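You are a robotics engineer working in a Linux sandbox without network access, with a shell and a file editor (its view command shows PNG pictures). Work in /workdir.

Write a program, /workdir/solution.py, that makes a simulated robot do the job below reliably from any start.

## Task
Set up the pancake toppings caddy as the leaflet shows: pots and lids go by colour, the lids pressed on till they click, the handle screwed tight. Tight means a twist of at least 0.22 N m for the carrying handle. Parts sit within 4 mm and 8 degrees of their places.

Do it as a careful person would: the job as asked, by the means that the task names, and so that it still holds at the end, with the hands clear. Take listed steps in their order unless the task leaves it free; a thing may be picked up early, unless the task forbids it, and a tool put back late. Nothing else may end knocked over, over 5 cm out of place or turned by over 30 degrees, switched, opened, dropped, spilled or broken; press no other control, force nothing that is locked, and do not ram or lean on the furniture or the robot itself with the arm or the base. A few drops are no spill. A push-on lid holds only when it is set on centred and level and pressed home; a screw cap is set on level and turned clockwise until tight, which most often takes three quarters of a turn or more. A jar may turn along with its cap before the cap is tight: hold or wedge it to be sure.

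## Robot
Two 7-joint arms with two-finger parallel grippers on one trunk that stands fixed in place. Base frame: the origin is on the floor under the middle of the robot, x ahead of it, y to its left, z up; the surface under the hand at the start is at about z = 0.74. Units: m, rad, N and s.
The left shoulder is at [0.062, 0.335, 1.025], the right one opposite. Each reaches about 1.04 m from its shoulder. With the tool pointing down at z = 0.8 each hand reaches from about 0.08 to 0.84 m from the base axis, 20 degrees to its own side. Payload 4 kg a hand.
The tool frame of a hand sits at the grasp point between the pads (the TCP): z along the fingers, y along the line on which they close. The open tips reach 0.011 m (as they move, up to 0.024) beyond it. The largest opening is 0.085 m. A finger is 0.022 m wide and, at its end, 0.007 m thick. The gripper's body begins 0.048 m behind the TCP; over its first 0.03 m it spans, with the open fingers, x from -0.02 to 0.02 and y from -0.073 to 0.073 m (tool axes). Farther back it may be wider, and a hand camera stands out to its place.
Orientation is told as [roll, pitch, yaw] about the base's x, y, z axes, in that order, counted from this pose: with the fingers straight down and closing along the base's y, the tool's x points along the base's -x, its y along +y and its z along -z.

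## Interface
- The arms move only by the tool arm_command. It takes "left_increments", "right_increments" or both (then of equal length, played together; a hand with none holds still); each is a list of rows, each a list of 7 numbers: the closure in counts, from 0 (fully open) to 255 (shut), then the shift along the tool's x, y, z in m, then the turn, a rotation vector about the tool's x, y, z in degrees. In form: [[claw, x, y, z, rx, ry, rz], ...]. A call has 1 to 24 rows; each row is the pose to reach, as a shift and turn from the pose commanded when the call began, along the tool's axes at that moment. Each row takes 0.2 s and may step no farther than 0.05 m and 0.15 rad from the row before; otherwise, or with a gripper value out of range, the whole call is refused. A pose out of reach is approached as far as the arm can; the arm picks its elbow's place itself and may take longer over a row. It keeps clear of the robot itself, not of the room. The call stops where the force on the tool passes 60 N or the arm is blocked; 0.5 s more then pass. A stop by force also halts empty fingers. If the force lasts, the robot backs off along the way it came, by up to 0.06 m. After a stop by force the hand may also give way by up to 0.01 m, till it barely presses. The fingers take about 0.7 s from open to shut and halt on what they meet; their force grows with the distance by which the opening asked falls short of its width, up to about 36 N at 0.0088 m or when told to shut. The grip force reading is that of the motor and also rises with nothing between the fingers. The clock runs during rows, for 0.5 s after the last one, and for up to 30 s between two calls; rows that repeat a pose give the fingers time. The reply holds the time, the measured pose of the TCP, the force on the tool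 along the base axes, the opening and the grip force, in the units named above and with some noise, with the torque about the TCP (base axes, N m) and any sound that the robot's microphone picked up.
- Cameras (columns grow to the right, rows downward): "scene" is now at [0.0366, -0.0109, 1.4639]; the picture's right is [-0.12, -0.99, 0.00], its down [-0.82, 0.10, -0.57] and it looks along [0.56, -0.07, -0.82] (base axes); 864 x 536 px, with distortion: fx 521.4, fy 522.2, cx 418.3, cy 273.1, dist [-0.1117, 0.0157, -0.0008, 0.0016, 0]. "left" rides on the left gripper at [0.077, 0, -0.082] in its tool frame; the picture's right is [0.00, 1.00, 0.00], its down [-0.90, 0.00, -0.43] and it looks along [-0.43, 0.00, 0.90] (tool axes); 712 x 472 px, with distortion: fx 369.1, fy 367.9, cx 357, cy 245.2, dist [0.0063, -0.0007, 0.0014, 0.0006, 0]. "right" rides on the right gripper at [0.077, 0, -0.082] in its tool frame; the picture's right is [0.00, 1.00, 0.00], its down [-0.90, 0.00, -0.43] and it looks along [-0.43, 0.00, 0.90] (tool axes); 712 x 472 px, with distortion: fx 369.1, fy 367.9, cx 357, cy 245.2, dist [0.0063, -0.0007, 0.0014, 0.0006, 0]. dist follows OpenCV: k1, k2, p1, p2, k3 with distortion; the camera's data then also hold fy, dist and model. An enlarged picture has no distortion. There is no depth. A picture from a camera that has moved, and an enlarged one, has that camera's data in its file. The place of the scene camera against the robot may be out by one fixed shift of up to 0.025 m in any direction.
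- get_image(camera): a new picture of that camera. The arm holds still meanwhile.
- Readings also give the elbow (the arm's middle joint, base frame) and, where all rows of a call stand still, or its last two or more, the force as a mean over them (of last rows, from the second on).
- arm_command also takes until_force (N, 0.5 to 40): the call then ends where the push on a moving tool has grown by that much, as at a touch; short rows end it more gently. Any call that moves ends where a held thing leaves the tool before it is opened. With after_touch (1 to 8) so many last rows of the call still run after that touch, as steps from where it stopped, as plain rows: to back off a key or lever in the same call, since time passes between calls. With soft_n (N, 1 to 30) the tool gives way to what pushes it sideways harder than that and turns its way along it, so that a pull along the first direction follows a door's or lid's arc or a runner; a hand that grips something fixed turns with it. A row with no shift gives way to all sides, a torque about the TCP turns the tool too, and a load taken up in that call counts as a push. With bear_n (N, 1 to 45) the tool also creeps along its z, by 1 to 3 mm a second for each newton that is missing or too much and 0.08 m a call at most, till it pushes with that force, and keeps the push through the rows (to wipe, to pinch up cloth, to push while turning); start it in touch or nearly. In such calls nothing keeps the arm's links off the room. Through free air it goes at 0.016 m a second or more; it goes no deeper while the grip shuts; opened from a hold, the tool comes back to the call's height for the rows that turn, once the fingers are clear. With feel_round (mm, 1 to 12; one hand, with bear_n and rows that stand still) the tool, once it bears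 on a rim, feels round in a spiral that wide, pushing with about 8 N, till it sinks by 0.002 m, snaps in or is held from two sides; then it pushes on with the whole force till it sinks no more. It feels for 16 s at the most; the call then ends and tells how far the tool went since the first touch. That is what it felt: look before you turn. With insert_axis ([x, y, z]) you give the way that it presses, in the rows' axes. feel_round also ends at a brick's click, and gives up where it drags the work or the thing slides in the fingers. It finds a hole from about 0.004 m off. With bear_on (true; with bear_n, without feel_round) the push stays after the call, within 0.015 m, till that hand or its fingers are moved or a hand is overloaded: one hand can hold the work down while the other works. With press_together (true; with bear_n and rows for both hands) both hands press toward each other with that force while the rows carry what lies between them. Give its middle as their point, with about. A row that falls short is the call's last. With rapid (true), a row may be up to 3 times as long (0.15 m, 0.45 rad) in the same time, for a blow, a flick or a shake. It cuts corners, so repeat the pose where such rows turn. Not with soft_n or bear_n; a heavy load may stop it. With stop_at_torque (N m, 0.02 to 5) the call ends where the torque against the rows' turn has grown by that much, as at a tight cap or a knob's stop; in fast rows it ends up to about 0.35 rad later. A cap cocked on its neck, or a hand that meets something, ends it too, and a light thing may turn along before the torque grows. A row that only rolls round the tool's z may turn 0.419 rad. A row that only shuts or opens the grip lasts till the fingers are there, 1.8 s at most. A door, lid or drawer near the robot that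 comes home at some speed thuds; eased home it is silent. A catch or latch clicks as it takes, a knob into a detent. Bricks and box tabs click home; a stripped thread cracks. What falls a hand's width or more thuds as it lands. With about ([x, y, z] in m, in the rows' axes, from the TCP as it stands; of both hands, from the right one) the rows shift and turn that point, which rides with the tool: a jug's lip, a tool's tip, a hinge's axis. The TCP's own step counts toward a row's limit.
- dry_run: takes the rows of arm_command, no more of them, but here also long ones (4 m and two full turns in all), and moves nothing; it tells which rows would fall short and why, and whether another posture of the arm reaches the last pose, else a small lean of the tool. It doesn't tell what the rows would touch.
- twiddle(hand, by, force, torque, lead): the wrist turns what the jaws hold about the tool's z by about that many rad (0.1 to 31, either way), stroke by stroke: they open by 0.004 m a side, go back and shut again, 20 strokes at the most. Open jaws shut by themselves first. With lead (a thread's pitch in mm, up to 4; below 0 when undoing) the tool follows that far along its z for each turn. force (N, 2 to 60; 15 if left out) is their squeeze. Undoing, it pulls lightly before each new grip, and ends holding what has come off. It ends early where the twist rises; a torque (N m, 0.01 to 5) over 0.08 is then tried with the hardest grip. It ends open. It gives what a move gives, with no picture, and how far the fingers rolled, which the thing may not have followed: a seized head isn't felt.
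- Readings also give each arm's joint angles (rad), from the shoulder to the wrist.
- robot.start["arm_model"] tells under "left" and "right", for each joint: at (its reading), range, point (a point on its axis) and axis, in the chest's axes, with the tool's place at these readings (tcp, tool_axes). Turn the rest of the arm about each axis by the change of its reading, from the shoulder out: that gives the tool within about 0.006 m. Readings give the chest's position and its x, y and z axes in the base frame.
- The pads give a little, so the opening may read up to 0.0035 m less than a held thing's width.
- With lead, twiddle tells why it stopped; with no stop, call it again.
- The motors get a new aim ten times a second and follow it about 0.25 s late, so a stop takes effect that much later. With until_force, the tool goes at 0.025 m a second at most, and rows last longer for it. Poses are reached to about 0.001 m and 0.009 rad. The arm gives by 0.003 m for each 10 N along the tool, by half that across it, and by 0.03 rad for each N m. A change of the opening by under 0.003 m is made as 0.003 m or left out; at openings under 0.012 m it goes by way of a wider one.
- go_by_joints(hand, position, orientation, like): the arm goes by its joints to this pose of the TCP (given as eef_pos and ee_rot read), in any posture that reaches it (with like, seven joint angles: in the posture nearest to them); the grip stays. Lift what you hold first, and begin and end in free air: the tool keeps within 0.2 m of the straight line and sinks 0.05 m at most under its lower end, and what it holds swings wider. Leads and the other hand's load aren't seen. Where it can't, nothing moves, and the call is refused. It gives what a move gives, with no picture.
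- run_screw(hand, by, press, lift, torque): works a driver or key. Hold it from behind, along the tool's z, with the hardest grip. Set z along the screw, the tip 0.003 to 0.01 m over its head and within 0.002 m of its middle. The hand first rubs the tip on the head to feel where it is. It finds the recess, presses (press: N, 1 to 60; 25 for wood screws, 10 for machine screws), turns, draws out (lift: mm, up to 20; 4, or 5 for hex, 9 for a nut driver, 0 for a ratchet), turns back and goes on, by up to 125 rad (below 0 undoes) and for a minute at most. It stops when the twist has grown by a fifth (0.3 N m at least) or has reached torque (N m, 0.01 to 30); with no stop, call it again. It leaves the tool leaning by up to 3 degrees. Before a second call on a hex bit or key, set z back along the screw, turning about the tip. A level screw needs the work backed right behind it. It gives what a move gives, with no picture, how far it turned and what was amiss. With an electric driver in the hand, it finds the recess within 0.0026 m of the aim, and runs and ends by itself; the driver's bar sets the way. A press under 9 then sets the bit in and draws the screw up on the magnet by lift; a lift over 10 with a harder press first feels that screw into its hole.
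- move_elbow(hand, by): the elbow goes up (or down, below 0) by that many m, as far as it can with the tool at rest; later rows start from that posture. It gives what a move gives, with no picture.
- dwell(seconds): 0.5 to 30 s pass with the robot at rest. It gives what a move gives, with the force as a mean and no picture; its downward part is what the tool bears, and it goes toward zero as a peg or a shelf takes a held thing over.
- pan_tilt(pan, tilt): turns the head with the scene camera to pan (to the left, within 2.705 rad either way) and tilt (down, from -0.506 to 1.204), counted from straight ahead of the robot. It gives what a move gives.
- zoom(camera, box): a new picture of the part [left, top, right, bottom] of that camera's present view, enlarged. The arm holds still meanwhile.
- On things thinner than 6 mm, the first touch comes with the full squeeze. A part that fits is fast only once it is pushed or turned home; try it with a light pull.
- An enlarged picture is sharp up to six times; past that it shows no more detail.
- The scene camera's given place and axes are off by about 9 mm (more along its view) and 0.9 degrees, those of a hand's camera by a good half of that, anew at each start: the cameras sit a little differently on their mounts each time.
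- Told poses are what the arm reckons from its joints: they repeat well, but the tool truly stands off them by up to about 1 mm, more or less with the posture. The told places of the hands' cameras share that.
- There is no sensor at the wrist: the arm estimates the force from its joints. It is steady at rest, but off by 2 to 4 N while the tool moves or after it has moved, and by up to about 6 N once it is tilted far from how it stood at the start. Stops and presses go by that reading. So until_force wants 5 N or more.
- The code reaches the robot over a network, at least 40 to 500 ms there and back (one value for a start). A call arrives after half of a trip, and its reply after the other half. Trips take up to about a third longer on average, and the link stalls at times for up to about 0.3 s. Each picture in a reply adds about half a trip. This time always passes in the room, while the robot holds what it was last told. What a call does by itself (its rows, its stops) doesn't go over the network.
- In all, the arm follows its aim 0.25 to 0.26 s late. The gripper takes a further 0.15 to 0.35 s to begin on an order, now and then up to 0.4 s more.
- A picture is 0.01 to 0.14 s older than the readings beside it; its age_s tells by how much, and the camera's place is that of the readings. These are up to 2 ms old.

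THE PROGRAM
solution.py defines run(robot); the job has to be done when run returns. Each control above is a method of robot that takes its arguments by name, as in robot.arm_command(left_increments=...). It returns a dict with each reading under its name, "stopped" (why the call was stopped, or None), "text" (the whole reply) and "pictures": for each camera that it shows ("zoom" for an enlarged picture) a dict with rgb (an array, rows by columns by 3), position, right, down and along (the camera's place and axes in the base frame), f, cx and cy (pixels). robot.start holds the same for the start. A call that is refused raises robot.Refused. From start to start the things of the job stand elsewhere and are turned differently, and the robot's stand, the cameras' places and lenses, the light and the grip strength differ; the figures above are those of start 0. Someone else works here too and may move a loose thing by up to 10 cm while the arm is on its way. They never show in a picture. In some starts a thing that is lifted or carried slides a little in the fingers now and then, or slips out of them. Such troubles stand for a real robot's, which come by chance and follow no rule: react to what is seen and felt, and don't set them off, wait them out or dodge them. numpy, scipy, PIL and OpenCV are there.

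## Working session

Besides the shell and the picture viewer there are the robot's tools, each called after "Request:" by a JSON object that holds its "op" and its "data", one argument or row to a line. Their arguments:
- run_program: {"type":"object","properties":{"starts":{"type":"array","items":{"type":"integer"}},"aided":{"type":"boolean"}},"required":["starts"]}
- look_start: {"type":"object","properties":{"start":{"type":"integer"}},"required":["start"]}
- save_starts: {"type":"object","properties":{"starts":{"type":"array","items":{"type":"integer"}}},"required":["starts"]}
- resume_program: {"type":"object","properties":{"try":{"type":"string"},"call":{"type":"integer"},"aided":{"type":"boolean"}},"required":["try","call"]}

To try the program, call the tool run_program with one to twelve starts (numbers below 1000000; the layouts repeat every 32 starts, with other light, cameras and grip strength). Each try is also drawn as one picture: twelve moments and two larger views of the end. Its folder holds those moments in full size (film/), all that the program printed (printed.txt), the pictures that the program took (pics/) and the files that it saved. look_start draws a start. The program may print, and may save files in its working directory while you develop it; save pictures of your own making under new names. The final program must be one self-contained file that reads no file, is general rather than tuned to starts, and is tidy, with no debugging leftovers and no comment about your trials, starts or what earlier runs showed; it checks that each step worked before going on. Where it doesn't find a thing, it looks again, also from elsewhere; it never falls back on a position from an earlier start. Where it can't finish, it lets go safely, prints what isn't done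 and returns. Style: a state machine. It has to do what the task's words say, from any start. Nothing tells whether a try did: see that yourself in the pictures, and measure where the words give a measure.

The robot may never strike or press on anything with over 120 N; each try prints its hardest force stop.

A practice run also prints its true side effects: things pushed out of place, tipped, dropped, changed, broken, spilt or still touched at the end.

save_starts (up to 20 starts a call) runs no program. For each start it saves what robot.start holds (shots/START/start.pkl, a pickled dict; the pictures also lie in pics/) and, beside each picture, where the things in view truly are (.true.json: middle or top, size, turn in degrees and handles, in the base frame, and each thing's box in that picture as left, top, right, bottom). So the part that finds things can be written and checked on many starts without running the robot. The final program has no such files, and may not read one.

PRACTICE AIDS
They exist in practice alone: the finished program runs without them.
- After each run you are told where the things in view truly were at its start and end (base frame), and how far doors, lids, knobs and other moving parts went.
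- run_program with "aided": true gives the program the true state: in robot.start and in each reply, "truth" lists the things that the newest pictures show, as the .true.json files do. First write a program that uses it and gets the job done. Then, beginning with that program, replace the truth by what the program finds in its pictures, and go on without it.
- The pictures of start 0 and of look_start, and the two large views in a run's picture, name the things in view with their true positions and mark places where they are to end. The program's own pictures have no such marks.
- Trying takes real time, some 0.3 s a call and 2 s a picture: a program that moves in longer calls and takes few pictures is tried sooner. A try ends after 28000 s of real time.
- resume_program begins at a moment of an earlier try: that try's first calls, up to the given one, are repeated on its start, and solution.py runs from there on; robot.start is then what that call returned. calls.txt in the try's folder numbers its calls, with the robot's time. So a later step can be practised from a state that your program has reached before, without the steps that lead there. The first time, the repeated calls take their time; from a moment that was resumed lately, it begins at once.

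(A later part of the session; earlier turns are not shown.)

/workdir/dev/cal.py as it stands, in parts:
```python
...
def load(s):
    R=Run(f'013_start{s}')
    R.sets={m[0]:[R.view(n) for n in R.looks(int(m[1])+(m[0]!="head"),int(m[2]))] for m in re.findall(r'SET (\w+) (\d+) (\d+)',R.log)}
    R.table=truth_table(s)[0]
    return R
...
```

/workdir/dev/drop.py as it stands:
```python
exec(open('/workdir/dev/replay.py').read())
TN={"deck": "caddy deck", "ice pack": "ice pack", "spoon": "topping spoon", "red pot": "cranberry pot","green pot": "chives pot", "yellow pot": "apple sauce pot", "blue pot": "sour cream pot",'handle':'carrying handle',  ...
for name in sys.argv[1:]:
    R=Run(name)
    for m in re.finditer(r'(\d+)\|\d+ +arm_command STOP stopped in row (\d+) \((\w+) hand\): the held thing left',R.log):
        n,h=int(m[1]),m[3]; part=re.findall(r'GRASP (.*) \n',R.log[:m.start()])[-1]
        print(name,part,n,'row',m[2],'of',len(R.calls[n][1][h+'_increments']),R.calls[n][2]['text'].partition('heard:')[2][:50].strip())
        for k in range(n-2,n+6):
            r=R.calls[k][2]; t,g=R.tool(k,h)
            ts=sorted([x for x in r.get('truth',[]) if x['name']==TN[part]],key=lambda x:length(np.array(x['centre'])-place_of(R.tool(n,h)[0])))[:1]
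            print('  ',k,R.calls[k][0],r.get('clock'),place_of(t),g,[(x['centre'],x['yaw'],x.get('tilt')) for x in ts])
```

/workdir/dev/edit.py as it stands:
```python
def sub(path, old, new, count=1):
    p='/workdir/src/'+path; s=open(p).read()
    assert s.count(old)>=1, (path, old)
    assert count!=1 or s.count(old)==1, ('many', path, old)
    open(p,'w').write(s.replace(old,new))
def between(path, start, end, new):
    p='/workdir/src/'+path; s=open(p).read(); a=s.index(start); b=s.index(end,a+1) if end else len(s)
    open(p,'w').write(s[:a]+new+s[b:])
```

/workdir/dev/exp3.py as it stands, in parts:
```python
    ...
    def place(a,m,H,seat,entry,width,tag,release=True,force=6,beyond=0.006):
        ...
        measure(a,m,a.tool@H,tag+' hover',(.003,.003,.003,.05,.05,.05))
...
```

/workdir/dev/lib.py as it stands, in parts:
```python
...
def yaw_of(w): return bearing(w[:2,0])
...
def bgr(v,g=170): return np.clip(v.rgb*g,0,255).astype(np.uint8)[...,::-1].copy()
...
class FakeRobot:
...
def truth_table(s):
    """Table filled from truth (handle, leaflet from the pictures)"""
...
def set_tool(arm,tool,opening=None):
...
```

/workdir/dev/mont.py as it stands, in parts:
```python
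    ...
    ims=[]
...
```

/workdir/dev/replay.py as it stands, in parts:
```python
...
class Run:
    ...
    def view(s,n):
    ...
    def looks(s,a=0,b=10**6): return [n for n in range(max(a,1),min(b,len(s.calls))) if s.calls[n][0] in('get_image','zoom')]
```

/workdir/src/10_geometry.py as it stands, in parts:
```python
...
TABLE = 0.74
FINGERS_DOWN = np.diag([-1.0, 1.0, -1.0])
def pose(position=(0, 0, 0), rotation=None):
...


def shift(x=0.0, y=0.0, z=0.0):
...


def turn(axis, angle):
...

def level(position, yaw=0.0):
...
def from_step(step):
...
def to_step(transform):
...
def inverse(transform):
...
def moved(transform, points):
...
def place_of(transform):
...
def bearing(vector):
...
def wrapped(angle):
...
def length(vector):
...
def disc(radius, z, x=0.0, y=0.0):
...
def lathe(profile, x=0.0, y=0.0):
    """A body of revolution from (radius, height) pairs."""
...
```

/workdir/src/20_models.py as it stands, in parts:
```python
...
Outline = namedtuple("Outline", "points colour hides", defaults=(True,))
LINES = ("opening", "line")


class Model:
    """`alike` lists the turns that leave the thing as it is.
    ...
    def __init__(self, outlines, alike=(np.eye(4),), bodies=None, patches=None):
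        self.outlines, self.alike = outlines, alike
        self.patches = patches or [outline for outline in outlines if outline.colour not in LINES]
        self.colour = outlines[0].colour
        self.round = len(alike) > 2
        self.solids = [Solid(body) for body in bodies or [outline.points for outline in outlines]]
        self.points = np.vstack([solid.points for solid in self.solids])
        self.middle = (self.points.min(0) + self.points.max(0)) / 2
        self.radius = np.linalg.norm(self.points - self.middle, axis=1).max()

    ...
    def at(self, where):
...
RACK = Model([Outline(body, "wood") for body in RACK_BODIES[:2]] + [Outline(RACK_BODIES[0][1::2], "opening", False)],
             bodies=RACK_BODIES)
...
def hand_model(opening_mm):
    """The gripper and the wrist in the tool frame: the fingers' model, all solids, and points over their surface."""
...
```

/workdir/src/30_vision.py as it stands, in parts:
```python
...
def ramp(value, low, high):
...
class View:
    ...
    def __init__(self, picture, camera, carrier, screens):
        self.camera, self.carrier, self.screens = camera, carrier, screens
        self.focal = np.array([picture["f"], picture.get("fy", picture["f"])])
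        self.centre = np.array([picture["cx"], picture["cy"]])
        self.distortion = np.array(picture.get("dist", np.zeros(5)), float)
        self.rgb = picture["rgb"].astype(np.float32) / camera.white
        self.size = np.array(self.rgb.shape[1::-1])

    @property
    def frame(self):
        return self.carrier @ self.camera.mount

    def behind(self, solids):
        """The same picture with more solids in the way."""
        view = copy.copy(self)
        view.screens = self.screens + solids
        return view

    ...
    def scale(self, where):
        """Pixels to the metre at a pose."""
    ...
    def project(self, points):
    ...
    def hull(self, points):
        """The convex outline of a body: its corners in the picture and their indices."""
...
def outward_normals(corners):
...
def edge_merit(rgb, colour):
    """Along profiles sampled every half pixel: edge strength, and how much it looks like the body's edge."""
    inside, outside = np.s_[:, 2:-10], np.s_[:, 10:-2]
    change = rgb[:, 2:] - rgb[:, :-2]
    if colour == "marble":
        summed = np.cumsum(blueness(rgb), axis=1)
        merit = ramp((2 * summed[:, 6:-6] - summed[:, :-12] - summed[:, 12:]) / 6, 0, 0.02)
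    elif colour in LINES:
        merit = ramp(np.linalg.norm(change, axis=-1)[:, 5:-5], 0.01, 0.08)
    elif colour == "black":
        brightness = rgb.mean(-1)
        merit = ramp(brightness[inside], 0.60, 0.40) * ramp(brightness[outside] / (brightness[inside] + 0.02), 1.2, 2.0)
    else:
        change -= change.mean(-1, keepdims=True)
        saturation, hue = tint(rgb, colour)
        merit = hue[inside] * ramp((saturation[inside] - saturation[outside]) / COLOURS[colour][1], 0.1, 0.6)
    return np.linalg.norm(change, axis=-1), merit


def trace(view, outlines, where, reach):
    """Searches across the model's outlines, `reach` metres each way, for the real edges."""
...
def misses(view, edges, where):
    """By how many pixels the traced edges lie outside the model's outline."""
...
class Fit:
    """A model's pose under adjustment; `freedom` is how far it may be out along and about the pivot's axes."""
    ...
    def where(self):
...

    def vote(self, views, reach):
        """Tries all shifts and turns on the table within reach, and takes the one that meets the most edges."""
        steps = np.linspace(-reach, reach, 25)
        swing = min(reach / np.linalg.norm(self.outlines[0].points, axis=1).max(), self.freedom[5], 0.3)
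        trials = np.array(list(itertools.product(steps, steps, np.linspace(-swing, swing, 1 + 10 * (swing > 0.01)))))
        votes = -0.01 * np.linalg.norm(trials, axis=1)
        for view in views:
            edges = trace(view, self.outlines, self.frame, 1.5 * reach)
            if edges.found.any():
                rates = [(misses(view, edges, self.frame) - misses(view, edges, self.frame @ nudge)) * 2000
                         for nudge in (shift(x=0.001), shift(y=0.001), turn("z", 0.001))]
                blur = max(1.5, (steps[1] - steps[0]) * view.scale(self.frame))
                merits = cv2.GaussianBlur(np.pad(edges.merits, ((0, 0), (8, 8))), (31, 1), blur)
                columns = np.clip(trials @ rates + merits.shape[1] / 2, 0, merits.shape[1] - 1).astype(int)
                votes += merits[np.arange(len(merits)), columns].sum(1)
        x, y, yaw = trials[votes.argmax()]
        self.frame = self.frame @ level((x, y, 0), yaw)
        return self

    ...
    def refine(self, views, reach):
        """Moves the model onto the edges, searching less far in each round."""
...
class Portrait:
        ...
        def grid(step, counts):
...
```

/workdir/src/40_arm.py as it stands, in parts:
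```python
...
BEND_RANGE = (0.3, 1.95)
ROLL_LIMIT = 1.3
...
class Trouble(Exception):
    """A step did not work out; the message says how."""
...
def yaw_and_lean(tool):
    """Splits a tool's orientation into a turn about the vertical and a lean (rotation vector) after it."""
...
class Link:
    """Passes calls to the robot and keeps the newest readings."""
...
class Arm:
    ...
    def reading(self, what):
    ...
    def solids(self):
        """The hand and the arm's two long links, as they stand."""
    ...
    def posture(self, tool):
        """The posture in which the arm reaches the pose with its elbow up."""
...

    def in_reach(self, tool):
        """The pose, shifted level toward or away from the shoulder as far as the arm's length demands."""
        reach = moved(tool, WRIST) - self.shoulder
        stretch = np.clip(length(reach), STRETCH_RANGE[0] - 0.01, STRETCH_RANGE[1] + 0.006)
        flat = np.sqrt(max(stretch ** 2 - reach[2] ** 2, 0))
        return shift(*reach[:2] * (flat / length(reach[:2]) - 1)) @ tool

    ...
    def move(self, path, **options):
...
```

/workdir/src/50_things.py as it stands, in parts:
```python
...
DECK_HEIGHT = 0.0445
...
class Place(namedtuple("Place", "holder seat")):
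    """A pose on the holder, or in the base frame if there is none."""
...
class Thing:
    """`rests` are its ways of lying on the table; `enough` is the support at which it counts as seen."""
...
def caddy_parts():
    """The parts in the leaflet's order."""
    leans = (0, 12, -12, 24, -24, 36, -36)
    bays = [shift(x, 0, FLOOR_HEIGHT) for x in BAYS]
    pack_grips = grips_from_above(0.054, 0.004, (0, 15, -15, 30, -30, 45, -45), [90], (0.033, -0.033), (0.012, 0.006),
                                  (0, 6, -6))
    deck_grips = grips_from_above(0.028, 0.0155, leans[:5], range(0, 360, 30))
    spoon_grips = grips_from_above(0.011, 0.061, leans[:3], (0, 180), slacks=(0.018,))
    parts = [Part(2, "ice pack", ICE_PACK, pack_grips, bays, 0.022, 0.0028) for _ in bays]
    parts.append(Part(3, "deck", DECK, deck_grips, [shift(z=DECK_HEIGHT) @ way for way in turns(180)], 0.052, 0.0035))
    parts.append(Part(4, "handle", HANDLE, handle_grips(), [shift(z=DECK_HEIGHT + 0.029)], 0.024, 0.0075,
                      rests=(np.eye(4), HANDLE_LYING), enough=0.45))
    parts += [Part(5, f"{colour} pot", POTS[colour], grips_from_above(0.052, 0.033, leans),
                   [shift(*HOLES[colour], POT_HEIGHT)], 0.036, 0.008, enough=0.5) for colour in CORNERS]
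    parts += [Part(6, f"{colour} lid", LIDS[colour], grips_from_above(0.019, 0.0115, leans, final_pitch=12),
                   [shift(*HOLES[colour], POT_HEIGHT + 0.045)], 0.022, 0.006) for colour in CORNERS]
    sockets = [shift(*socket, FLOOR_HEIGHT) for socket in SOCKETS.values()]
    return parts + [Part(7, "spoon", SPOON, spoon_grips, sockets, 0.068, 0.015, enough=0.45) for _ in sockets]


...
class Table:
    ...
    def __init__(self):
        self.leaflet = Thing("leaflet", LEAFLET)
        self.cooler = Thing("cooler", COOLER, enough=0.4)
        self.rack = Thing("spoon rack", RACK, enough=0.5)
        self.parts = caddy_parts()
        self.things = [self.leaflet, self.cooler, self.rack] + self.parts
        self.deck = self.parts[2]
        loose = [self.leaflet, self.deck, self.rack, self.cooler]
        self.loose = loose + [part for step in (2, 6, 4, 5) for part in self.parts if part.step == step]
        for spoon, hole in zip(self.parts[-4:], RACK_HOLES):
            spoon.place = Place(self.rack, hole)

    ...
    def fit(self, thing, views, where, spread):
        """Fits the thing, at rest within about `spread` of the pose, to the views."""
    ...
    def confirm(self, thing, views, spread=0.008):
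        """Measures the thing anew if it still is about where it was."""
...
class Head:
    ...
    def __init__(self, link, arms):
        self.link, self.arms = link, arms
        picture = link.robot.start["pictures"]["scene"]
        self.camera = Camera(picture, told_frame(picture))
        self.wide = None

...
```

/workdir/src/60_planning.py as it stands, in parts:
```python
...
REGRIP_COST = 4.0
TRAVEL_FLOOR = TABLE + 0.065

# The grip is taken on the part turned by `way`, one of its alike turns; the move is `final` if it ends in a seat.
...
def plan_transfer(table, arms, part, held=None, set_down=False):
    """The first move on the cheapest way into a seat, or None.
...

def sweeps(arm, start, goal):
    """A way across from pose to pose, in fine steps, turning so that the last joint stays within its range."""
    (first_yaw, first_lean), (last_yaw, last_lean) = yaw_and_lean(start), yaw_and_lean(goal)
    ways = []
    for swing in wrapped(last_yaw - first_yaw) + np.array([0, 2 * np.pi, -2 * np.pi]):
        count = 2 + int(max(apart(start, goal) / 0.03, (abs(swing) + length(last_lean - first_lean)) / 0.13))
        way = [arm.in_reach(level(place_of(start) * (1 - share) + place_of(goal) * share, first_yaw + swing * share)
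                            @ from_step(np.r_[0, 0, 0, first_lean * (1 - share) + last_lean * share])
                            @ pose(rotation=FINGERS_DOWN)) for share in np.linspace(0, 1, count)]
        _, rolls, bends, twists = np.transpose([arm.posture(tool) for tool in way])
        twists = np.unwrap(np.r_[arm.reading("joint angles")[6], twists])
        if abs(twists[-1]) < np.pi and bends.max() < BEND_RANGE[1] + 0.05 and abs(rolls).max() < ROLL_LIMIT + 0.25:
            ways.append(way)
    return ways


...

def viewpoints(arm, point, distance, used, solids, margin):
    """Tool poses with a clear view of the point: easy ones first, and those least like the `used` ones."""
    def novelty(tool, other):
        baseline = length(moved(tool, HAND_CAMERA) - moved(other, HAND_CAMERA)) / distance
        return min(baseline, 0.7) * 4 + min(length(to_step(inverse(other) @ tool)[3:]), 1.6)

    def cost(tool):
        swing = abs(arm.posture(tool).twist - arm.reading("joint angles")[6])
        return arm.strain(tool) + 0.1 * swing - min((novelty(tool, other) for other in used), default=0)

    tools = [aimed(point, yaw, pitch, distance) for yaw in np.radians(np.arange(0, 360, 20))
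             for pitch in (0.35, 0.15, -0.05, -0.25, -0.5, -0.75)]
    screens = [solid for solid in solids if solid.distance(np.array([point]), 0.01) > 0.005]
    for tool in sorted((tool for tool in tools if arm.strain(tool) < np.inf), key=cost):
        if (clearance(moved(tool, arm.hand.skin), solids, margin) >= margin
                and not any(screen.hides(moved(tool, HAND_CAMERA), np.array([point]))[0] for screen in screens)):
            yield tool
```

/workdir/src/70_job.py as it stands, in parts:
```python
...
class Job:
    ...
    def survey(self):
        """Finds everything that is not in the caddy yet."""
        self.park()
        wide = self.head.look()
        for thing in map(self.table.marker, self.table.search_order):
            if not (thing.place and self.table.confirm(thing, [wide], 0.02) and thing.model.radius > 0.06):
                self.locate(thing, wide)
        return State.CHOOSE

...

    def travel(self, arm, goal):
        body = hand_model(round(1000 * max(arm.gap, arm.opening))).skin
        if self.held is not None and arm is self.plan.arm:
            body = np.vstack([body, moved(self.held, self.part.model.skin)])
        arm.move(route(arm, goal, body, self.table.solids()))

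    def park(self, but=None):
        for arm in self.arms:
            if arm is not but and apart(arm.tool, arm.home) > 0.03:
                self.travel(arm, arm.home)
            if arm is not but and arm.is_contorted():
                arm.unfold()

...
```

```bash
cd /workdir
cat > /tmp/q.py <<'E'
exec(open('/workdir/dev/replay.py').read())
ims=[]
def crop(v,p,w=70,h=50):
    c=v.project(np.array(p)).astype(int); im=cv2.copyMakeBorder(bgr(v),200,200,200,200,0)
    return cv2.resize(im[c[1]+200-h:c[1]+200+h,c[0]+200-w:c[0]+200+w],(490,350),interpolation=cv2.INTER_CUBIC)
for run,n,p in(('015_start0',529,(.731,0,.746)),('015_start2',360,(.58,.09,.81))):
    R=Run(run); ims.append(crop(R.view(n),p))
R=Run('015_start4'); n=[k for k in R.looks(218) if R.calls[k][1].get('camera')=='right'][0]; ims.append(crop(R.view(n),(.533,-.192,.77),140,100))
v,z,T=survey(14); ims.append(crop(v,(.8,.24,.75),140,100))
R=Run('015_start11'); ims.append(crop(R.view(164),(.84,.27,.75),280,200)); ims.append(crop(R.view(169),(.8,.27,.75),140,100))
cv2.imwrite('/tmp/a.png',np.vstack([np.hstack(ims[:3]),np.hstack(ims[3:])]))
print(T['ice pack'])
R=Run('015_start0'); print([x for x in R.calls[-1][2]['truth'] if 'spoon' in x['name'] and x['tilt']>10] or [x for k in range(527,560) for x in R.calls[k][2]['truth'] if 'spoon' in x['name'] and x['tilt']>10][:1])
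E
python3 /tmp/q.py
```

```text
[array([[ 0.9455,  0.3256,  0.    ,  0.898 ],
       [-0.3256,  0.9455,  0.    ,  0.244 ],
       [ 0.    ,  0.    ,  1.    ,  0.74  ],
       [ 0.    ,  0.    ,  0.    ,  1.    ]]), array([[ 0.9976,  0.0698,  0.    ,  0.726 ],
       [-0.0698,  0.9976,  0.    , -0.069 ],
       [ 0.    ,  0.    ,  1.    ,  0.74  ],
       [ 0.    ,  0.    ,  0.    ,  1.    ]])]
[{'name': 'topping spoon', 'centre': [0.731, -0.002, 0.746], 'size': [0.024, 0.011, 0.122], 'yaw': -148.0, 'tilt': 90, 'foot_top_z': [0.738, 0.753]}]
```

View /tmp/a.png

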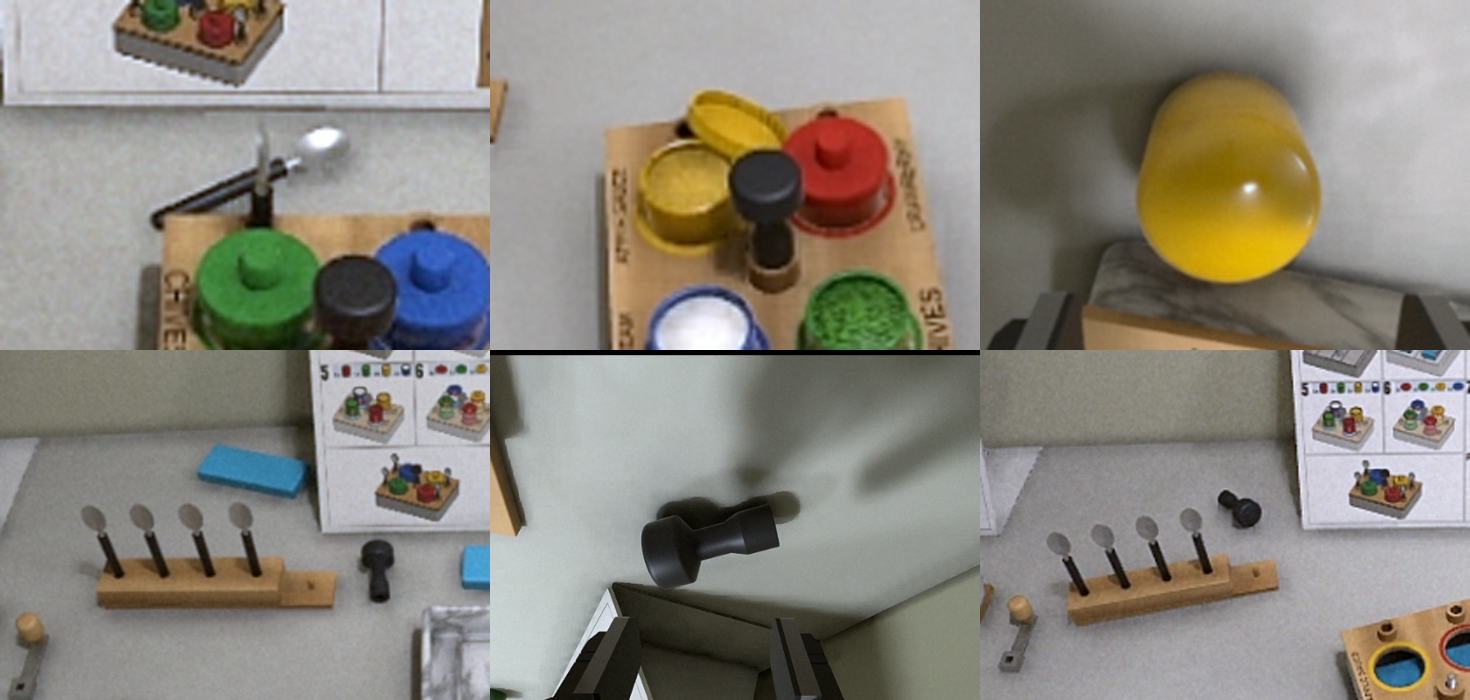

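```bash
cd /workdir && python3 - <<'E'
exec(open('/workdir/dev/edit.py').read())
sub('60_planning.py','TRAVEL_FLOOR = TABLE + 0.065\n','''TRAVEL_STEP = 0.025
HEADROOM = 0.018
CARRYING_HEIGHT, TRAVELLING_HEIGHT = 0.028, 0.065
''')
between('60_planning.py','def sweeps(','def viewpoints(','''class Relief:
    """The height of what stands on the table, on a grid."""

    CELL = 0.003
    CORNER = np.array([0.0, -0.9])

    def __init__(self, solids):
        heights = np.full((400, 600), TABLE, np.float32)
        for solid in solids:
            footprint = np.zeros(heights.shape, np.uint8)
            cv2.fillConvexPoly(footprint, cv2.convexHull(np.int32(self.cells(solid.points)[:, ::-1].copy())), 1)
            cells = np.argwhere(footprint)
            roofs = solid.planes[solid.planes[:, 2] > 0.3]
            tops = -((cells * self.CELL + self.CORNER) @ roofs[:, :2].T + roofs[:, 3]) / roofs[:, 2]
            np.maximum.at(heights, tuple(cells.T), tops.min(1, initial=solid.high[2]))
        self.grown = {margin: cv2.dilate(heights, cv2.getStructuringElement(cv2.MORPH_ELLIPSE, (2 * margin // 3 + 1,) * 2))
                      for margin in (3, 15, 36)}

    def cells(self, points):
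        return np.round((points[:, :2] - self.CORNER) / self.CELL).astype(int)

    def under(self, points, margin_mm):
        """The greatest height within the margin of each point."""
        return self.grown[margin_mm][tuple(np.clip(self.cells(points), 0, (399, 599)).T)]


def curves(start, goal):
    """Lines over the table from place to place: the straight one, then bows to either side."""
    chord = goal[:2] - start[:2]
    aside = np.array([-chord[1], chord[0]]) / (length(chord) + 1e-9)
    share = np.linspace(0, 1, 40)[:, None]
    for along, bow in [(0.5, 0)] + list(itertools.product((0.2, 0.6, 1.0, 1.3), (0.1, -0.1, 0.22, -0.22, 0.36, -0.36))):
        line = start[:2] + 2 * share * (1 - share) * (along * chord + bow * aside) + share ** 2 * chord
        low, high = np.min([start[:2], goal[:2], (0.31, -0.58)], 0), np.max([start[:2], goal[:2], (0.85, 0.50)], 0)
        if np.all((line > low - 0.001) & (line < high + 0.001)):
            yield line


def sweeps(start, goal, line):
    """Poses along the line in fine steps, for each way round in which the tool can turn."""
    (first_yaw, first_lean), (last_yaw, last_lean) = yaw_and_lean(start), yaw_and_lean(goal)
    run = np.r_[0, np.cumsum(np.linalg.norm(np.diff(line, axis=0), axis=1) + 1e-9)]
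    short = wrapped(last_yaw - first_yaw)
    for swing in (short, short - np.copysign(2 * np.pi, short)):
        count = 2 + int(max(run[-1] / TRAVEL_STEP, (abs(swing) + length(last_lean - first_lean)) / 0.13))
        yield [level((*(np.interp(share * run[-1], run, column) for column in line.T),
                      start[2, 3] * (1 - share) + goal[2, 3] * share), first_yaw + swing * share)
               @ from_step(np.r_[0, 0, 0, first_lean * (1 - share) + last_lean * share]) @ pose(rotation=FINGERS_DOWN)
               for share in np.linspace(0, 1, count)]


def over_the_top(arm, way, body, relief, floor):
    """The way, raised wherever the body (tool frame) would come too near to things or to the table."""
    steps = np.arange(len(way))
    slack = 0.03 * np.maximum(abs(steps - steps[:, None]) - 1, 0)
    for _ in range(2):
        way, needed = [arm.in_reach(tool) for tool in way], []
        for step, tool in enumerate(way):
            points = moved(tool, body)
            ground = relief.under(points, 15 if 1 < step < len(way) - 2 else 3)
            needed.append(tool[2, 3] + max((np.maximum(ground + HEADROOM, TABLE + floor) - points[:, 2]).max(), 0))
        way = [shift(z=height - tool[2, 3]) @ tool for tool, height in zip(way, (needed - slack).max(1))]
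    return way


def route(arm, goal, hand, load, solids):
    """A clear way to the goal. A load (points in the tool frame) goes low and over bare table as far as it can."""
    start, relief, body = arm.tool, Relief(solids), np.vstack([hand, load])
    best, least = None, np.inf
    for line in curves(place_of(start), place_of(goal)):
        for way in sweeps(start, goal, line):
            if len(load):
                way[1:-1] = [shift(z=TABLE - moved(tool, body)[:, 2].min()) @ tool for tool in way[1:-1]]
            way = over_the_top(arm, way, body, relief, CARRYING_HEIGHT if len(load) else TRAVELLING_HEIGHT)
            if not arm.can_follow(way):
                continue
            if not len(load):
                return way + [goal]
            loads = [moved(tool, load) for tool in way]
            risk = sum(0.3 + 25 * (points[:, 2].min() - TABLE) + 1.5 * (relief.under(points, 36).max() > TABLE + 0.002)
                       for points in loads)
            if risk < least:
                best, least = way + [goal], risk
    if best is None:
        raise Trouble(f"no clear way for the {arm.name} hand")
    return best


''')
sub('40_arm.py','''    def in_reach(self, tool):''','''    def can_follow(self, way):
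        """Whether the joints stay within their ranges through the poses."""
        _, rolls, bends, twists = np.transpose([self.posture(tool) for tool in way])
        twists = np.unwrap(np.r_[self.reading("joint angles")[6], twists])
        return (abs(twists[-1]) < np.pi and bends.max() < BEND_RANGE[1] + 0.05 and abs(rolls).max() < ROLL_LIMIT + 0.25
                and max(tool[2, 3] for tool in way) < 1.2)

    def in_reach(self, tool):''')
between('70_job.py','    def travel(','    def park(','''    def travel(self, arm, goal):
        hand = hand_model(round(1000 * max(arm.gap, arm.opening))).skin
        change = to_step(inverse(arm.tool) @ goal)
        if length(change[:3]) < 0.012 and length(change[3:]) < 0.12:
            arm.move([goal])
        elif self.held is not None and arm is self.plan.arm:
            arm.move(route(arm, goal, hand, moved(self.held, self.part.model.skin), self.table.solids()), step=0.03)
        else:
            arm.move(route(arm, goal, hand, np.zeros((0, 3)), self.table.solids()))

''')
sub('50_things.py','leans[:5], range(0, 360, 30))','leans[:5], range(0, 360, 36))')
E
cat dev/t18.py
```

```text
exec(open('/workdir/dev/lib.py').read())
import time
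for s in map(int,sys.argv[1:]):
    t,v,z,T=truth_table(s); L=Link(FakeRobot(s)); arms=[Arm(L,n) for n in('left','right')]; out=[]; tmax=0
    for a in arms: set_tool(a,a.home)
    for part in t.parts:
        for k in range(4):
            t0=time.process_time()
            p=plan_transfer(t,arms,part)
            if not p: out.append("!!noplan "+part.name); break
            dt=time.process_time()-t0; tmax=max(tmax,dt)
            a=p.arm; pick=part.where@p.way@p.grip.tool; put=p.goal.where@p.grip.tool; txt='%s:%s%.1f %s>%s'%(part.name[0]+part.name[-3:],a.name[0].upper(),p.cost,desc(pick),desc(put))
            try:
                set_tool(a,a.tool,p.grip.width+p.grip.slack)
                over=a.in_reach(shift(z=0.07)@pick); route(a,over,a.hand.skin,t.solids())
                set_tool(a,pick,p.grip.width); body=np.vstack([a.hand.skin,moved(inverse(p.grip.tool),part.model.skin)])
                set_tool(a,shift(z=0.02 if not part.holder else part.entry)@pick)
                route(a,shift(z=part.entry)@put,body,t.solids(part))
            except Trouble as e: txt+=' !!'+str(e)
            set_tool(a,shift(z=0.07)@put)
            part.place=p.goal; out.append(txt)
            if p.final: part.done=True; break
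        if part is t.deck and part.done:
            t.cooler.place=Place(None,t.cooler.where@part.place.seat@shift(z=-DECK_HEIGHT)); part.place=Place(t.cooler,shift(z=DECK_HEIGHT))
    print(s,'%.1fs'%tmax,' | '.join(out))
```

```bash
cd /workdir && cat > dev/t18.py <<'E'
exec(open('/workdir/dev/lib.py').read())
import time
for s in map(int,sys.argv[1:]):
    t,v,z,T=truth_table(s); L=Link(FakeRobot(s)); arms=[Arm(L,n) for n in('left','right')]; out=[]; tmax=0; im=np.full((700,1200,3),255,np.uint8)
    def px(p): return np.int32(np.c_[600-np.array(p)[:,1]*1000,1000-np.array(p)[:,0]*1000])
    for so in t.solids(): cv2.polylines(im,[cv2.convexHull(px(so.points))],True,(160,160,160))
    for a in arms: set_tool(a,a.home)
    for part in t.parts:
        for k in range(4):
            t0=time.process_time()
            p=plan_transfer(t,arms,part)
            if not p: out.append("!!noplan "+part.name); break
            a=p.arm; pick=part.where@p.way@p.grip.tool; put=p.goal.where@p.grip.tool; txt='%s:%s'%(part.name[0]+part.name[-3:],a.name[0].upper())
            try:
                set_tool(a,a.tool,p.grip.width+p.grip.slack)
                over=a.in_reach(shift(z=0.07)@pick); route(a,over,a.hand.skin,np.zeros((0,3)),t.solids())
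                set_tool(a,pick,p.grip.width); load=moved(inverse(p.grip.tool),part.model.skin)
                set_tool(a,shift(z=0.025 if not part.holder else part.entry)@pick)
                t0=time.process_time()
                w=route(a,shift(z=part.entry if p.goal.holder else 0.02)@put,a.hand.skin,load,t.solids(part)); tmax=max(tmax,time.process_time()-t0)
                hs=[moved(x,load)[:,2].min()-TABLE for x in w]; txt+=' n%d h%.0f/%.0f'%(len(w),np.mean(hs)*1000,max(hs)*1000)
                P=px([place_of(x) for x in w]); cv2.polylines(im,[P],False,(0,0,0))
                for q,h in zip(P,hs): cv2.circle(im,tuple(q),4,(0,int(np.clip(300-h*2500,0,255)),int(np.clip(h*2500-60,0,255))),-1)
            except Trouble as e: txt+=' !!'+str(e)
            set_tool(a,shift(z=0.07)@put)
            part.place=p.goal; out.append(txt)
            if p.final: part.done=True; break
        if part is t.deck and part.done:
            t.cooler.place=Place(None,t.cooler.where@part.place.seat@shift(z=-DECK_HEIGHT)); part.place=Place(t.cooler,shift(z=DECK_HEIGHT))
    print(s,'%.1fs'%tmax,' | '.join(out)); cv2.imwrite(f'/tmp/r{s}.png',im)
E
(python3 dev/t18.py 11 2 > /tmp/o1 & python3 dev/t18.py 4 9 > /tmp/o2; wait; cat /tmp/o1 /tmp/o2); python3 dev/mont.py /tmp/a.png 2 0.65 /tmp/r11.png /tmp/r2.png /tmp/r4.png /tmp/r9.png
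```

```text
11 0.7s iack:L n14 h83/104 | iack:R n10 h64/70 | deck:L n14 h89/104 | hdle:L n29 h50/77 | hdle:R n16 h64/104 | rpot:R n13 h72/76 | gpot:R n14 h78/101 | ypot:R n21 h50/87 | bpot:R n22 h63/101 | rlid:R n11 h73/101 | glid:R n19 h58/101 | ylid:R n24 h60/104 | blid:R n32 h46/101 | soon:L n17 h59/87 | soon:L n18 h57/87 | soon:L n24 h49/87 | soon:L n28 h55/87
2 0.7s iack:R n13 h86/104 | iack:L n22 h51/70 | iack:R n21 h54/70 | deck:L n13 h92/104 | hdle:L n26 h34/43 | hdle:R n16 h64/104 | rpot:R n15 h56/76 | gpot:R n17 h71/76 | ypot:R n15 h76/101 | bpot:R n21 h67/115 | rlid:L n16 h59/101 | glid:R n21 h54/101 | ylid:R n18 h71/104 | blid:R n39 h40/72 | blid:L n8 h97/101 | soon:L n16 h58/87 | soon:L n20 h54/87 | soon:L n22 h51/87 | soon:L n30 h46/87
4 0.7s iack:R n14 h53/70 | iack:R n18 h64/70 | deck:L n17 h83/104 | hdle:L n37 h31/43 | hdle:R n18 h57/104 | rpot:R n15 h54/76 | gpot:R n17 h62/76 | ypot:R n22 h49/87 | bpot:R n23 h61/101 | rlid:R n13 h70/101 | glid:R n20 h56/101 | ylid:R n27 h49/101 | blid:R n27 h62/118 | soon:L n32 h57/118 | soon:L n21 h51/87 | soon:L n32 h45/87 | soon:L n34 h58/118
9 0.7s iack:L n14 h64/70 | iack:R n15 h67/70 | deck:L n19 h81/104 | hdle:L n29 h69/146 | hdle:R n30 h30/34 | hdle:L n17 h59/104 | rpot:R n18 h55/87 | gpot:R n18 h73/87 | ypot:R n14 h60/87 | bpot:R n33 h60/101 | bpot:L n12 h80/101 | rlid:R n8 h99/101 | glid:R n26 h53/104 | ylid:R n14 h69/101 | blid:R n23 h55/101 | soon:L n23 h57/104 | soon:L n12 h68/87 | soon:L n16 h60/87 | soon:L n24 h61/118
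```

View /tmp/a.png

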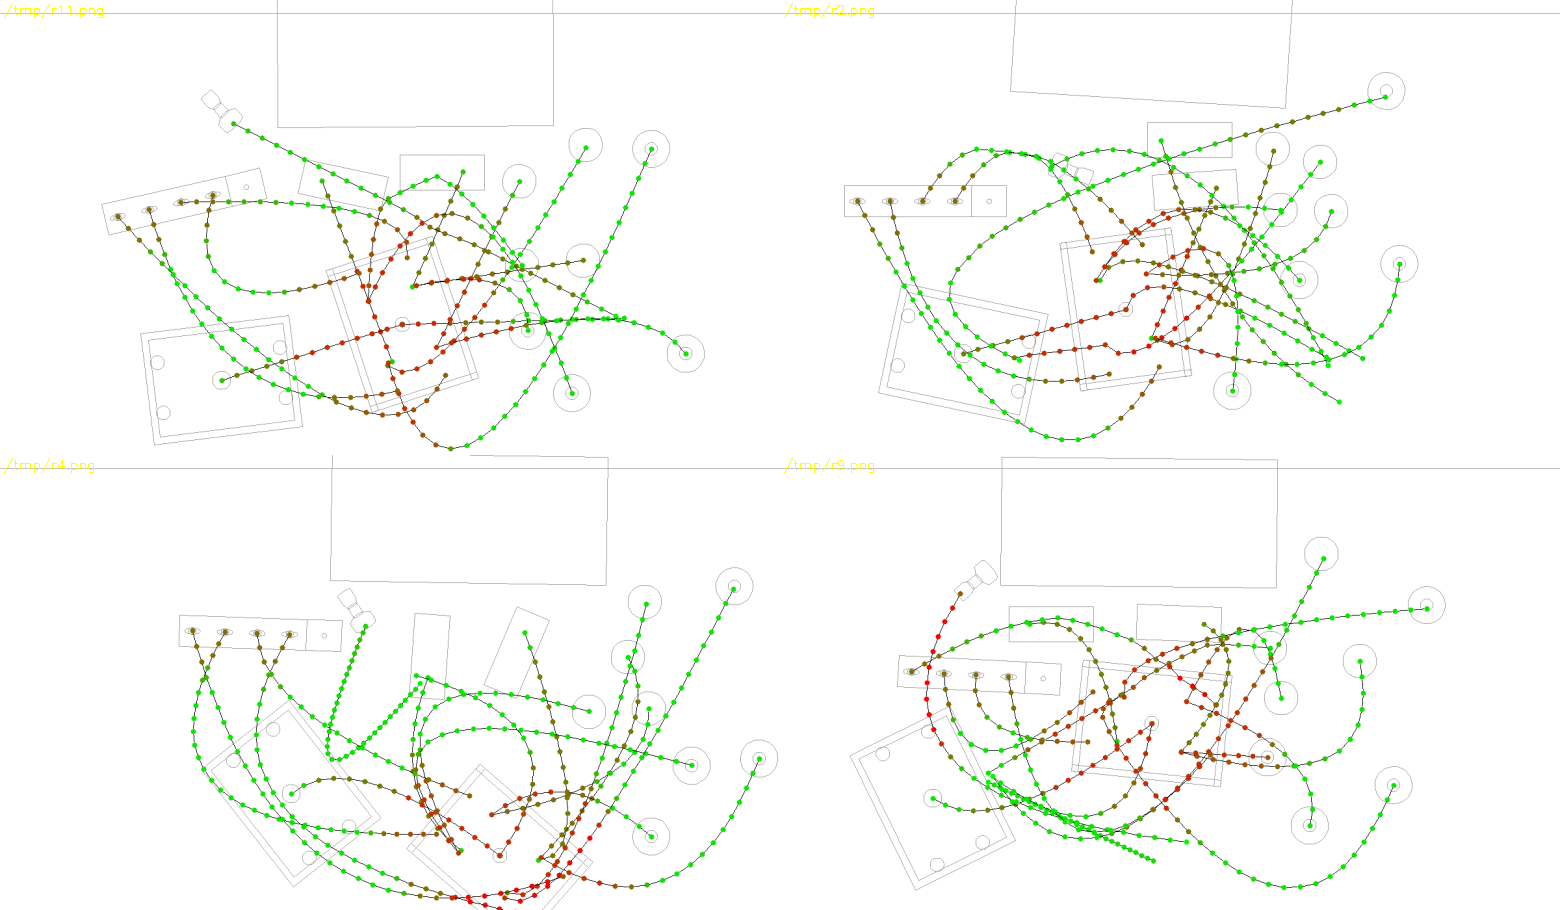

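```bash
cd /workdir && python3 - <<'E'
exec(open('/workdir/dev/edit.py').read())
sub('60_planning.py','''            risk = sum(0.3 + 25 * (points[:, 2].min() - TABLE) + 1.5 * (relief.under(points, 36).max() > TABLE + 0.002)
                       for points in loads)
''','''            risk = sum(0.3 + 25 * (points[:, 2].min() - TABLE) + 1.5 * (relief.under(points, 36).max() > TABLE + 0.002)
                       + 3 * ramp(points[:, 0].mean(), 0.38, 0.30) for points in loads)
''')
between('30_vision.py','''    @property
    def matched(self):''','    def vote(','''    def hits(self):
        """For each view, the outline's normals and which of its points lie on real edges."""
        return [(edges.normals, edges.found & (abs(misses(view, edges, self.frame)) < max(1.2, 0.0009 * view.scale(self.frame))))
                for view, edges in self.traces]

    @property
    def matched(self):
        return sum(hit.sum() for _, hit in self.hits())

    @property
    def support(self):
        """The share of the outline that lies on real edges; less if the edges that run one way are missing."""
        overall, ways = self.matched / max(self.in_sight, 12), disc(1, 0)[:24:2, :2]
        weakest = 0
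        for normals, hit in self.hits():
            weights = (normals @ ways.T) ** 8
            weakest += len(hit) * ((hit @ weights + 4 * overall) / (weights.sum(0) + 4)).min()
        return min(overall, 2 * weakest / max(self.in_sight, 12))

''')
E
cat > dev/t39.py <<'E'
exec(open('/workdir/dev/replay.py').read())
for name,s,ns in (('015_start15',15,(389,396,404,410)),('014_start1',1,(445,452,472,502,527,549))):
  R=Run(name); t,_,_,_=truth_table(s); r=t.rack.where.copy()
  for n in ns:
    out=[]
    for d in (0,0.012,-0.02,0.03):
        f=t.fit(t.rack,[R.view(n)],r@shift(d),0.003); out.append('%.2f(%.2f)/%d %s'%(f.support,f.matched/f.in_sight,f.in_sight,np.round(place_of(inverse(r)@f.where)[0]*1000)))
    print(n,*out)
E
python3 dev/t39.py
```

```text
389 0.85(0.85)/390 -0.0 0.27(0.78)/369 13.0 0.28(0.67)/362 -19.0 0.37(0.74)/372 28.0
396 0.98(0.98)/222 -0.0 0.19(0.79)/229 10.0 0.38(0.63)/218 -19.0 0.34(0.68)/228 28.0
404 0.94(0.94)/328 1.0 0.17(0.70)/340 11.0 0.27(0.64)/308 -19.0 0.36(0.68)/328 29.0
410 0.83(0.83)/227 0.0 0.10(0.61)/249 10.0 0.30(0.58)/188 -19.0 0.44(0.62)/239 27.0
445 0.83(0.83)/295 0.0 0.37(0.66)/282 14.0 0.61(0.63)/310 -18.0 0.54(0.66)/259 26.0
452 0.84(0.84)/195 0.0 0.37(0.59)/172 14.0 0.57(0.60)/226 -18.0 0.12(0.56)/125 29.0
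472 0.82(0.82)/321 0.0 0.10(0.66)/296 12.0 0.07(0.58)/346 -20.0 0.61(0.67)/266 31.0
502 0.88(0.88)/255 0.0 0.12(0.65)/238 13.0 0.06(0.54)/258 -20.0 0.17(0.63)/197 30.0
527 0.81(0.81)/314 0.0 0.31(0.65)/297 15.0 0.53(0.62)/331 -17.0 0.51(0.64)/273 27.0
549 0.87(0.87)/191 0.0 0.40(0.58)/161 14.0 0.61(0.61)/221 -18.0 0.12(0.56)/117 30.0
```

```bash
cd /workdir && python3 - <<'E'
exec(open('/workdir/dev/edit.py').read())
sub('50_things.py','Thing("spoon rack", RACK, enough=0.5)','Thing("spoon rack", RACK, enough=0.66)')
sub('70_job.py','self.table.confirm(thing, [wide], 0.02)','self.table.confirm(thing, [wide], 0.04)')
E
cat > dev/t40.py <<'E'
exec(open('/workdir/dev/replay.py').read())
import itertools
items=[]
for name in ('015_start3','015_start5','015_start7','015_start8','015_start9','015_start12','015_start13','015_start0'):
    R=Run(name)
    for n in R.looks():
        c=R.calls[n][1].get('camera')
        if c not in('left','right'): continue
        t,g=R.tool(n,c); p=R.calls[n][2]['pictures'][c]; fr=t@R.cams[c].mount
        for x in R.calls[n][2]['truth']:
            if x['name']!='topping spoon' or x['tilt']>1: continue
            w=level(x['centre'][:2]+[x['foot_top_z'][0]],np.radians(x['yaw'])); b=moved(w,(0,0,.105)); l=moved(inverse(fr),b)
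            if l[2]>0.05 and length(l)<0.26 and abs(l[0]/l[2])<0.8 and abs(l[1]/l[2])<0.5:
                e=moved(inverse(w),place_of(fr))-(0,0,.105); items.append((name,n,w,length(e),np.degrees(bearing(e)),np.degrees(np.arcsin(e[2]/length(e))),g))
pickle.dump(items,open('/workdir/dev/spoons.pkl','wb')); print(len(items))
rng=np.random.default_rng(1); ims=[]; Rs={}
sel=[]
for az in range(-180,180,30):
    c=[i for i in items if abs((i[4]-az+180)%360-180)<15]
    if c: sel+=[min(c,key=lambda i:i[5]+i[3]*100),max(c,key=lambda i:i[5]-i[3]*100)]
for name,n,w,d,az,el,g in sel:
    R=Rs.setdefault(name,None) or Run(name); Rs[name]=R; v=R.view(n); c=v.project(moved(w,(0,0,.1))).astype(int); h=int(0.035*369/d)
    im=cv2.copyMakeBorder(bgr(v),300,300,300,300,0)[c[1]+300-h:c[1]+300+h,c[0]+300-h:c[0]+300+h]; im=cv2.resize(im,(200,200),interpolation=cv2.INTER_CUBIC)
    cv2.putText(im,'%d %d %d'%(az,el,d*1000),(2,14),0,0.5,(0,0,255),1); ims.append(im)
while len(ims)%8: ims.append(ims[0]*0)
cv2.imwrite('/tmp/a.png',np.vstack([np.hstack(ims[i:i+8]) for i in range(0,len(ims),8)]))
E
python3 dev/t40.py
```

```text
182
```

View /tmp/a.png

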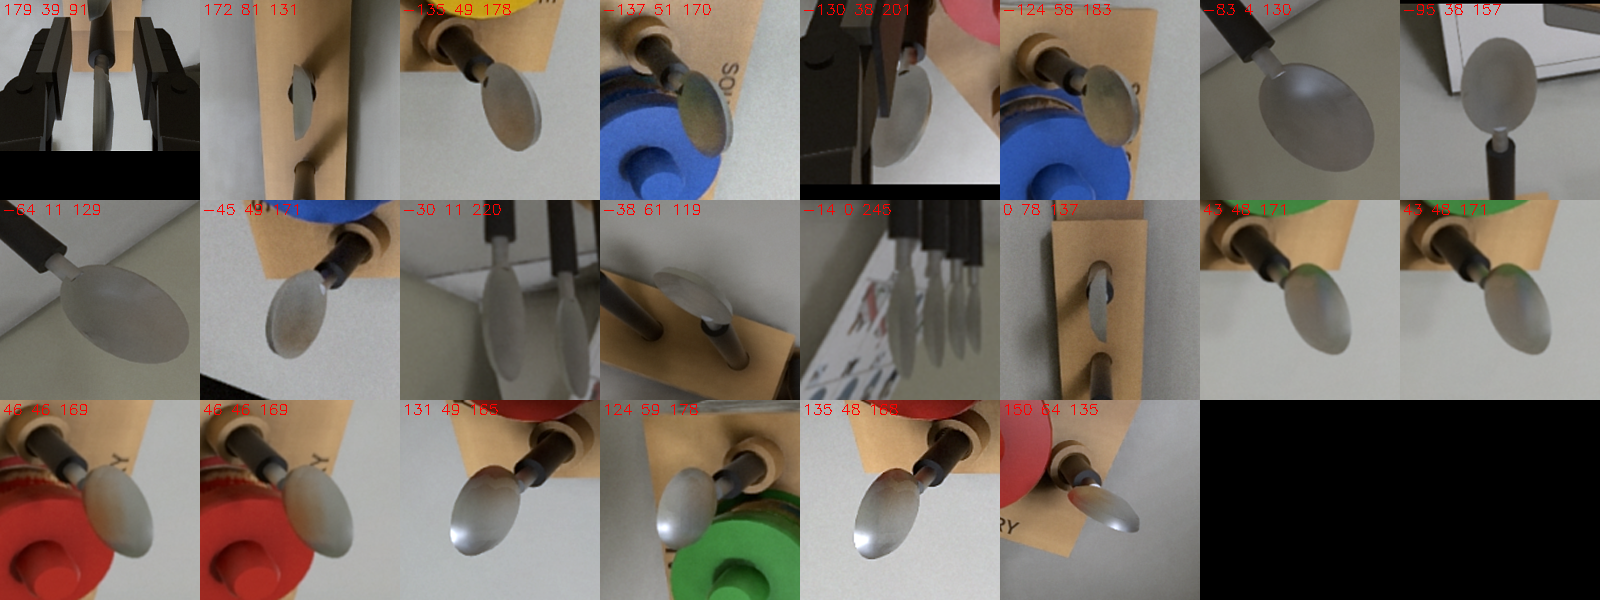

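```bash
cd /workdir && python3 - <<'E'
exec(open('/workdir/dev/edit.py').read())
sub('30_vision.py','    elif colour in LINES:\n','    elif colour in ANY_EDGE:\n')
sub('20_models.py','LINES = ("opening", "line")\n','LINES = ("opening", "line")\nANY_EDGE = (*LINES, "edge")\n')
sub('20_models.py','if outline.colour not in LINES]','if outline.colour not in ANY_EDGE]')
E
cat > dev/t41.py <<'E'
exec(open('/workdir/dev/replay.py').read())
items=pickle.load(open('/workdir/dev/spoons.pkl','rb')); Rs={}
items=[i for i in items if i[3]<0.19 and i[6]>0.015 and i[3]>0.11]; print(len(items))
items=items[::3]
def bowl(a,c,zc,y0,t,d):
    ring=disc(1,0)[::2]
    return np.vstack([np.c_[ring[:,0]*a*r,np.full(len(ring),y),zc+ring[:,1]*c*r] for r,y in [(1,y0),(1,y0+t)]+[(np.cos(u),y0+t+d*np.sin(u)) for u in (0.35,0.7,1.05,1.4)]])
def mk(x): return [Outline(lathe([(x[6],0),(x[6],x[7])]),'black'),Outline(bowl(*x[:6]),'edge'),Outline(lathe([(0.0025,0.08),(0.0025,0.089)]),None)]
x=np.array([.012,.0175,.105,-.003,.001,.005,.0055,.080])
views=[]
for name,n,w,*_ in items:
    R=Rs.get(name) or Rs.setdefault(name,Run(name)); views.append([R.view(n),w])
for reach in (0.002,0.0015,0.001,0.001):
    m=Model(mk(x)); obs=[]
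    for it in views:
        v,w=it; f=Fit(m,w,(0.001,0.001,0.0003,0,0,0)); f.refine([v],reach); w=f.where
        for i in (0,1):
            t=trace(v,[o if j==i else o._replace(colour=None) for j,o in enumerate(m.outlines)],w,reach)
            if t.found.sum()>5: obs.append((v,w,i,t.pixels[t.found]))
    def res(x):
        ol=mk(x); out=[]
        for v,w,i,px in obs:
            c,_=v.hull(moved(w,ol[i].points)); n,_=outward_normals(c); out.append((px@n.T-np.sum(c*n,1)).max(1)/v.scale(w@shift(z=.1))*1000)
        return np.concatenate(out)
    s=least_squares(res,x,loss='cauchy',f_scale=0.3,x_scale=0.001,jac=lambda x: np.array([(res(x+e)-res(x-e))/2e-4 for e in np.eye(len(x))*1e-4]).T,max_nfev=5); x=s.x
    print(x*1000,np.median(abs(s.fun)),len(s.fun))
E
python3 dev/t41.py
```

```text
64
[ 11.8491  17.4358 105.1733  -2.8766   0.9523   5.09     5.4159  79.8662] 0.2292730720327187 1228
[ 11.8875  17.4417 105.2361  -2.729    0.6442   5.4251   5.3984  80.0381] 0.20140262848115867 1207
[ 11.9781  17.4649 105.2789  -2.5301   0.2186   5.9589   5.3929  80.1954] 0.20323356562923783 1223
[ 12.0391  17.4868 105.2965  -2.3049  -0.05     6.085    5.3932  80.24  ] 0.1593476125308376 1227
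```

```bash
cd /workdir && python3 - <<'E'
exec(open('/workdir/dev/edit.py').read())
between('20_models.py','SPOON = Model(','RACK_BODIES','''SPOON_BOWL = lathe([(np.cos(u), np.sin(u)) for u in np.linspace(0, 1.4, 5)])[::2, [0, 2, 1]] * (0.012, 0.006, 0.0175)
SPOON = Model([Outline(lathe([(0.0054, 0), (0.0054, 0.080)]), "black"), Outline(SPOON_BOWL + (0, -0.0022, 0.105), "edge"),
               Outline(lathe([(0.0025, 0.080), (0.0025, 0.089)]), None)])
''')
E
cat > dev/t42.py <<'E'
exec(open('/workdir/dev/replay.py').read())
items=pickle.load(open('/workdir/dev/spoons.pkl','rb')); Rs={}
items=[i for i in items if i[3]<0.19 and i[6]>0.015 and i[3]>0.11]
rows=[]
for name,n,w,d,az,el,g in items[::2]:
    R=Rs.get(name) or Rs.setdefault(name,Run(name)); v=R.view(n); fits=[]
    for y in range(0,360,30):
        f=Fit(SPOON,w@turn('z',np.radians(y+11)),(0.001,0.001,0.0003,0,0,0.5)).refine([v],0.003)
        err=np.concatenate([np.minimum(abs(misses(vv,e,f.frame))+3*~e.found,2) for vv,e in f.traces])
        fits.append((err.mean(),f.support,np.degrees(wrapped(yaw_of(f.where)-yaw_of(w)))))
    fits.sort(); rows.append((round(el),round(az),round(d*1000),np.round(fits[0],2),np.round([f for f in fits if abs((f[2]-fits[0][2]+180)%360-180)>30][0],2)))
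rows.sort(key=lambda r:r[0])
for r in rows[::3]: print(*r)
E=np.array([r[3][2] for r in rows]); el=np.array([r[0] for r in rows])
for lo,hi in((0,45),(45,55),(55,70),(70,90)):
    e=E[(el>=lo)&(el<hi)]; m=(e+90)%180-90; print(lo,hi,len(e),'flips',(abs(e)>90).sum(),'abs err pct',np.percentile(abs(m),[50,90,100]) if len(e) else '')
E
python3 dev/t42.py
```

```text
33 -54 181 [0.54 0.85 0.31] [   1.13    0.44 -159.27]
45 180 180 [0.87 0.72 5.94] [  0.91   0.7  171.72]
59 3 151 [ 0.8   0.74 -0.55] [  1.23   0.51 168.2 ]
59 0 154 [0.82 0.74 1.67] [   1.11    0.58 -171.73]
59 178 157 [ 0.6   0.85 -0.95] [  0.91   0.7  165.84]
60 -180 158 [0.69 0.82 0.59] [  0.9    0.75 169.83]
60 0 156 [0.86 0.76 1.07] [   1.15    0.59 -170.38]
60 162 142 [ 0.86  0.65 -0.41] [   1.33    0.46 -177.56]
61 180 147 [0.57 0.86 0.28] [  1.08   0.62 169.14]
71 -178 166 [0.69 0.79 0.79] [  1.15   0.61 173.84]
79 174 140 [0.55 0.84 0.8 ] [   1.32    0.52 -171.37]
0 45 2 flips 0 abs err pct [0.175 0.283 0.31 ]
45 55 4 flips 0 abs err pct [2.555 5.625 5.94 ]
55 70 21 flips 0 abs err pct [0.65 2.7  8.67]
70 90 5 flips 0 abs err pct [0.8   2.052 2.32 ]
```

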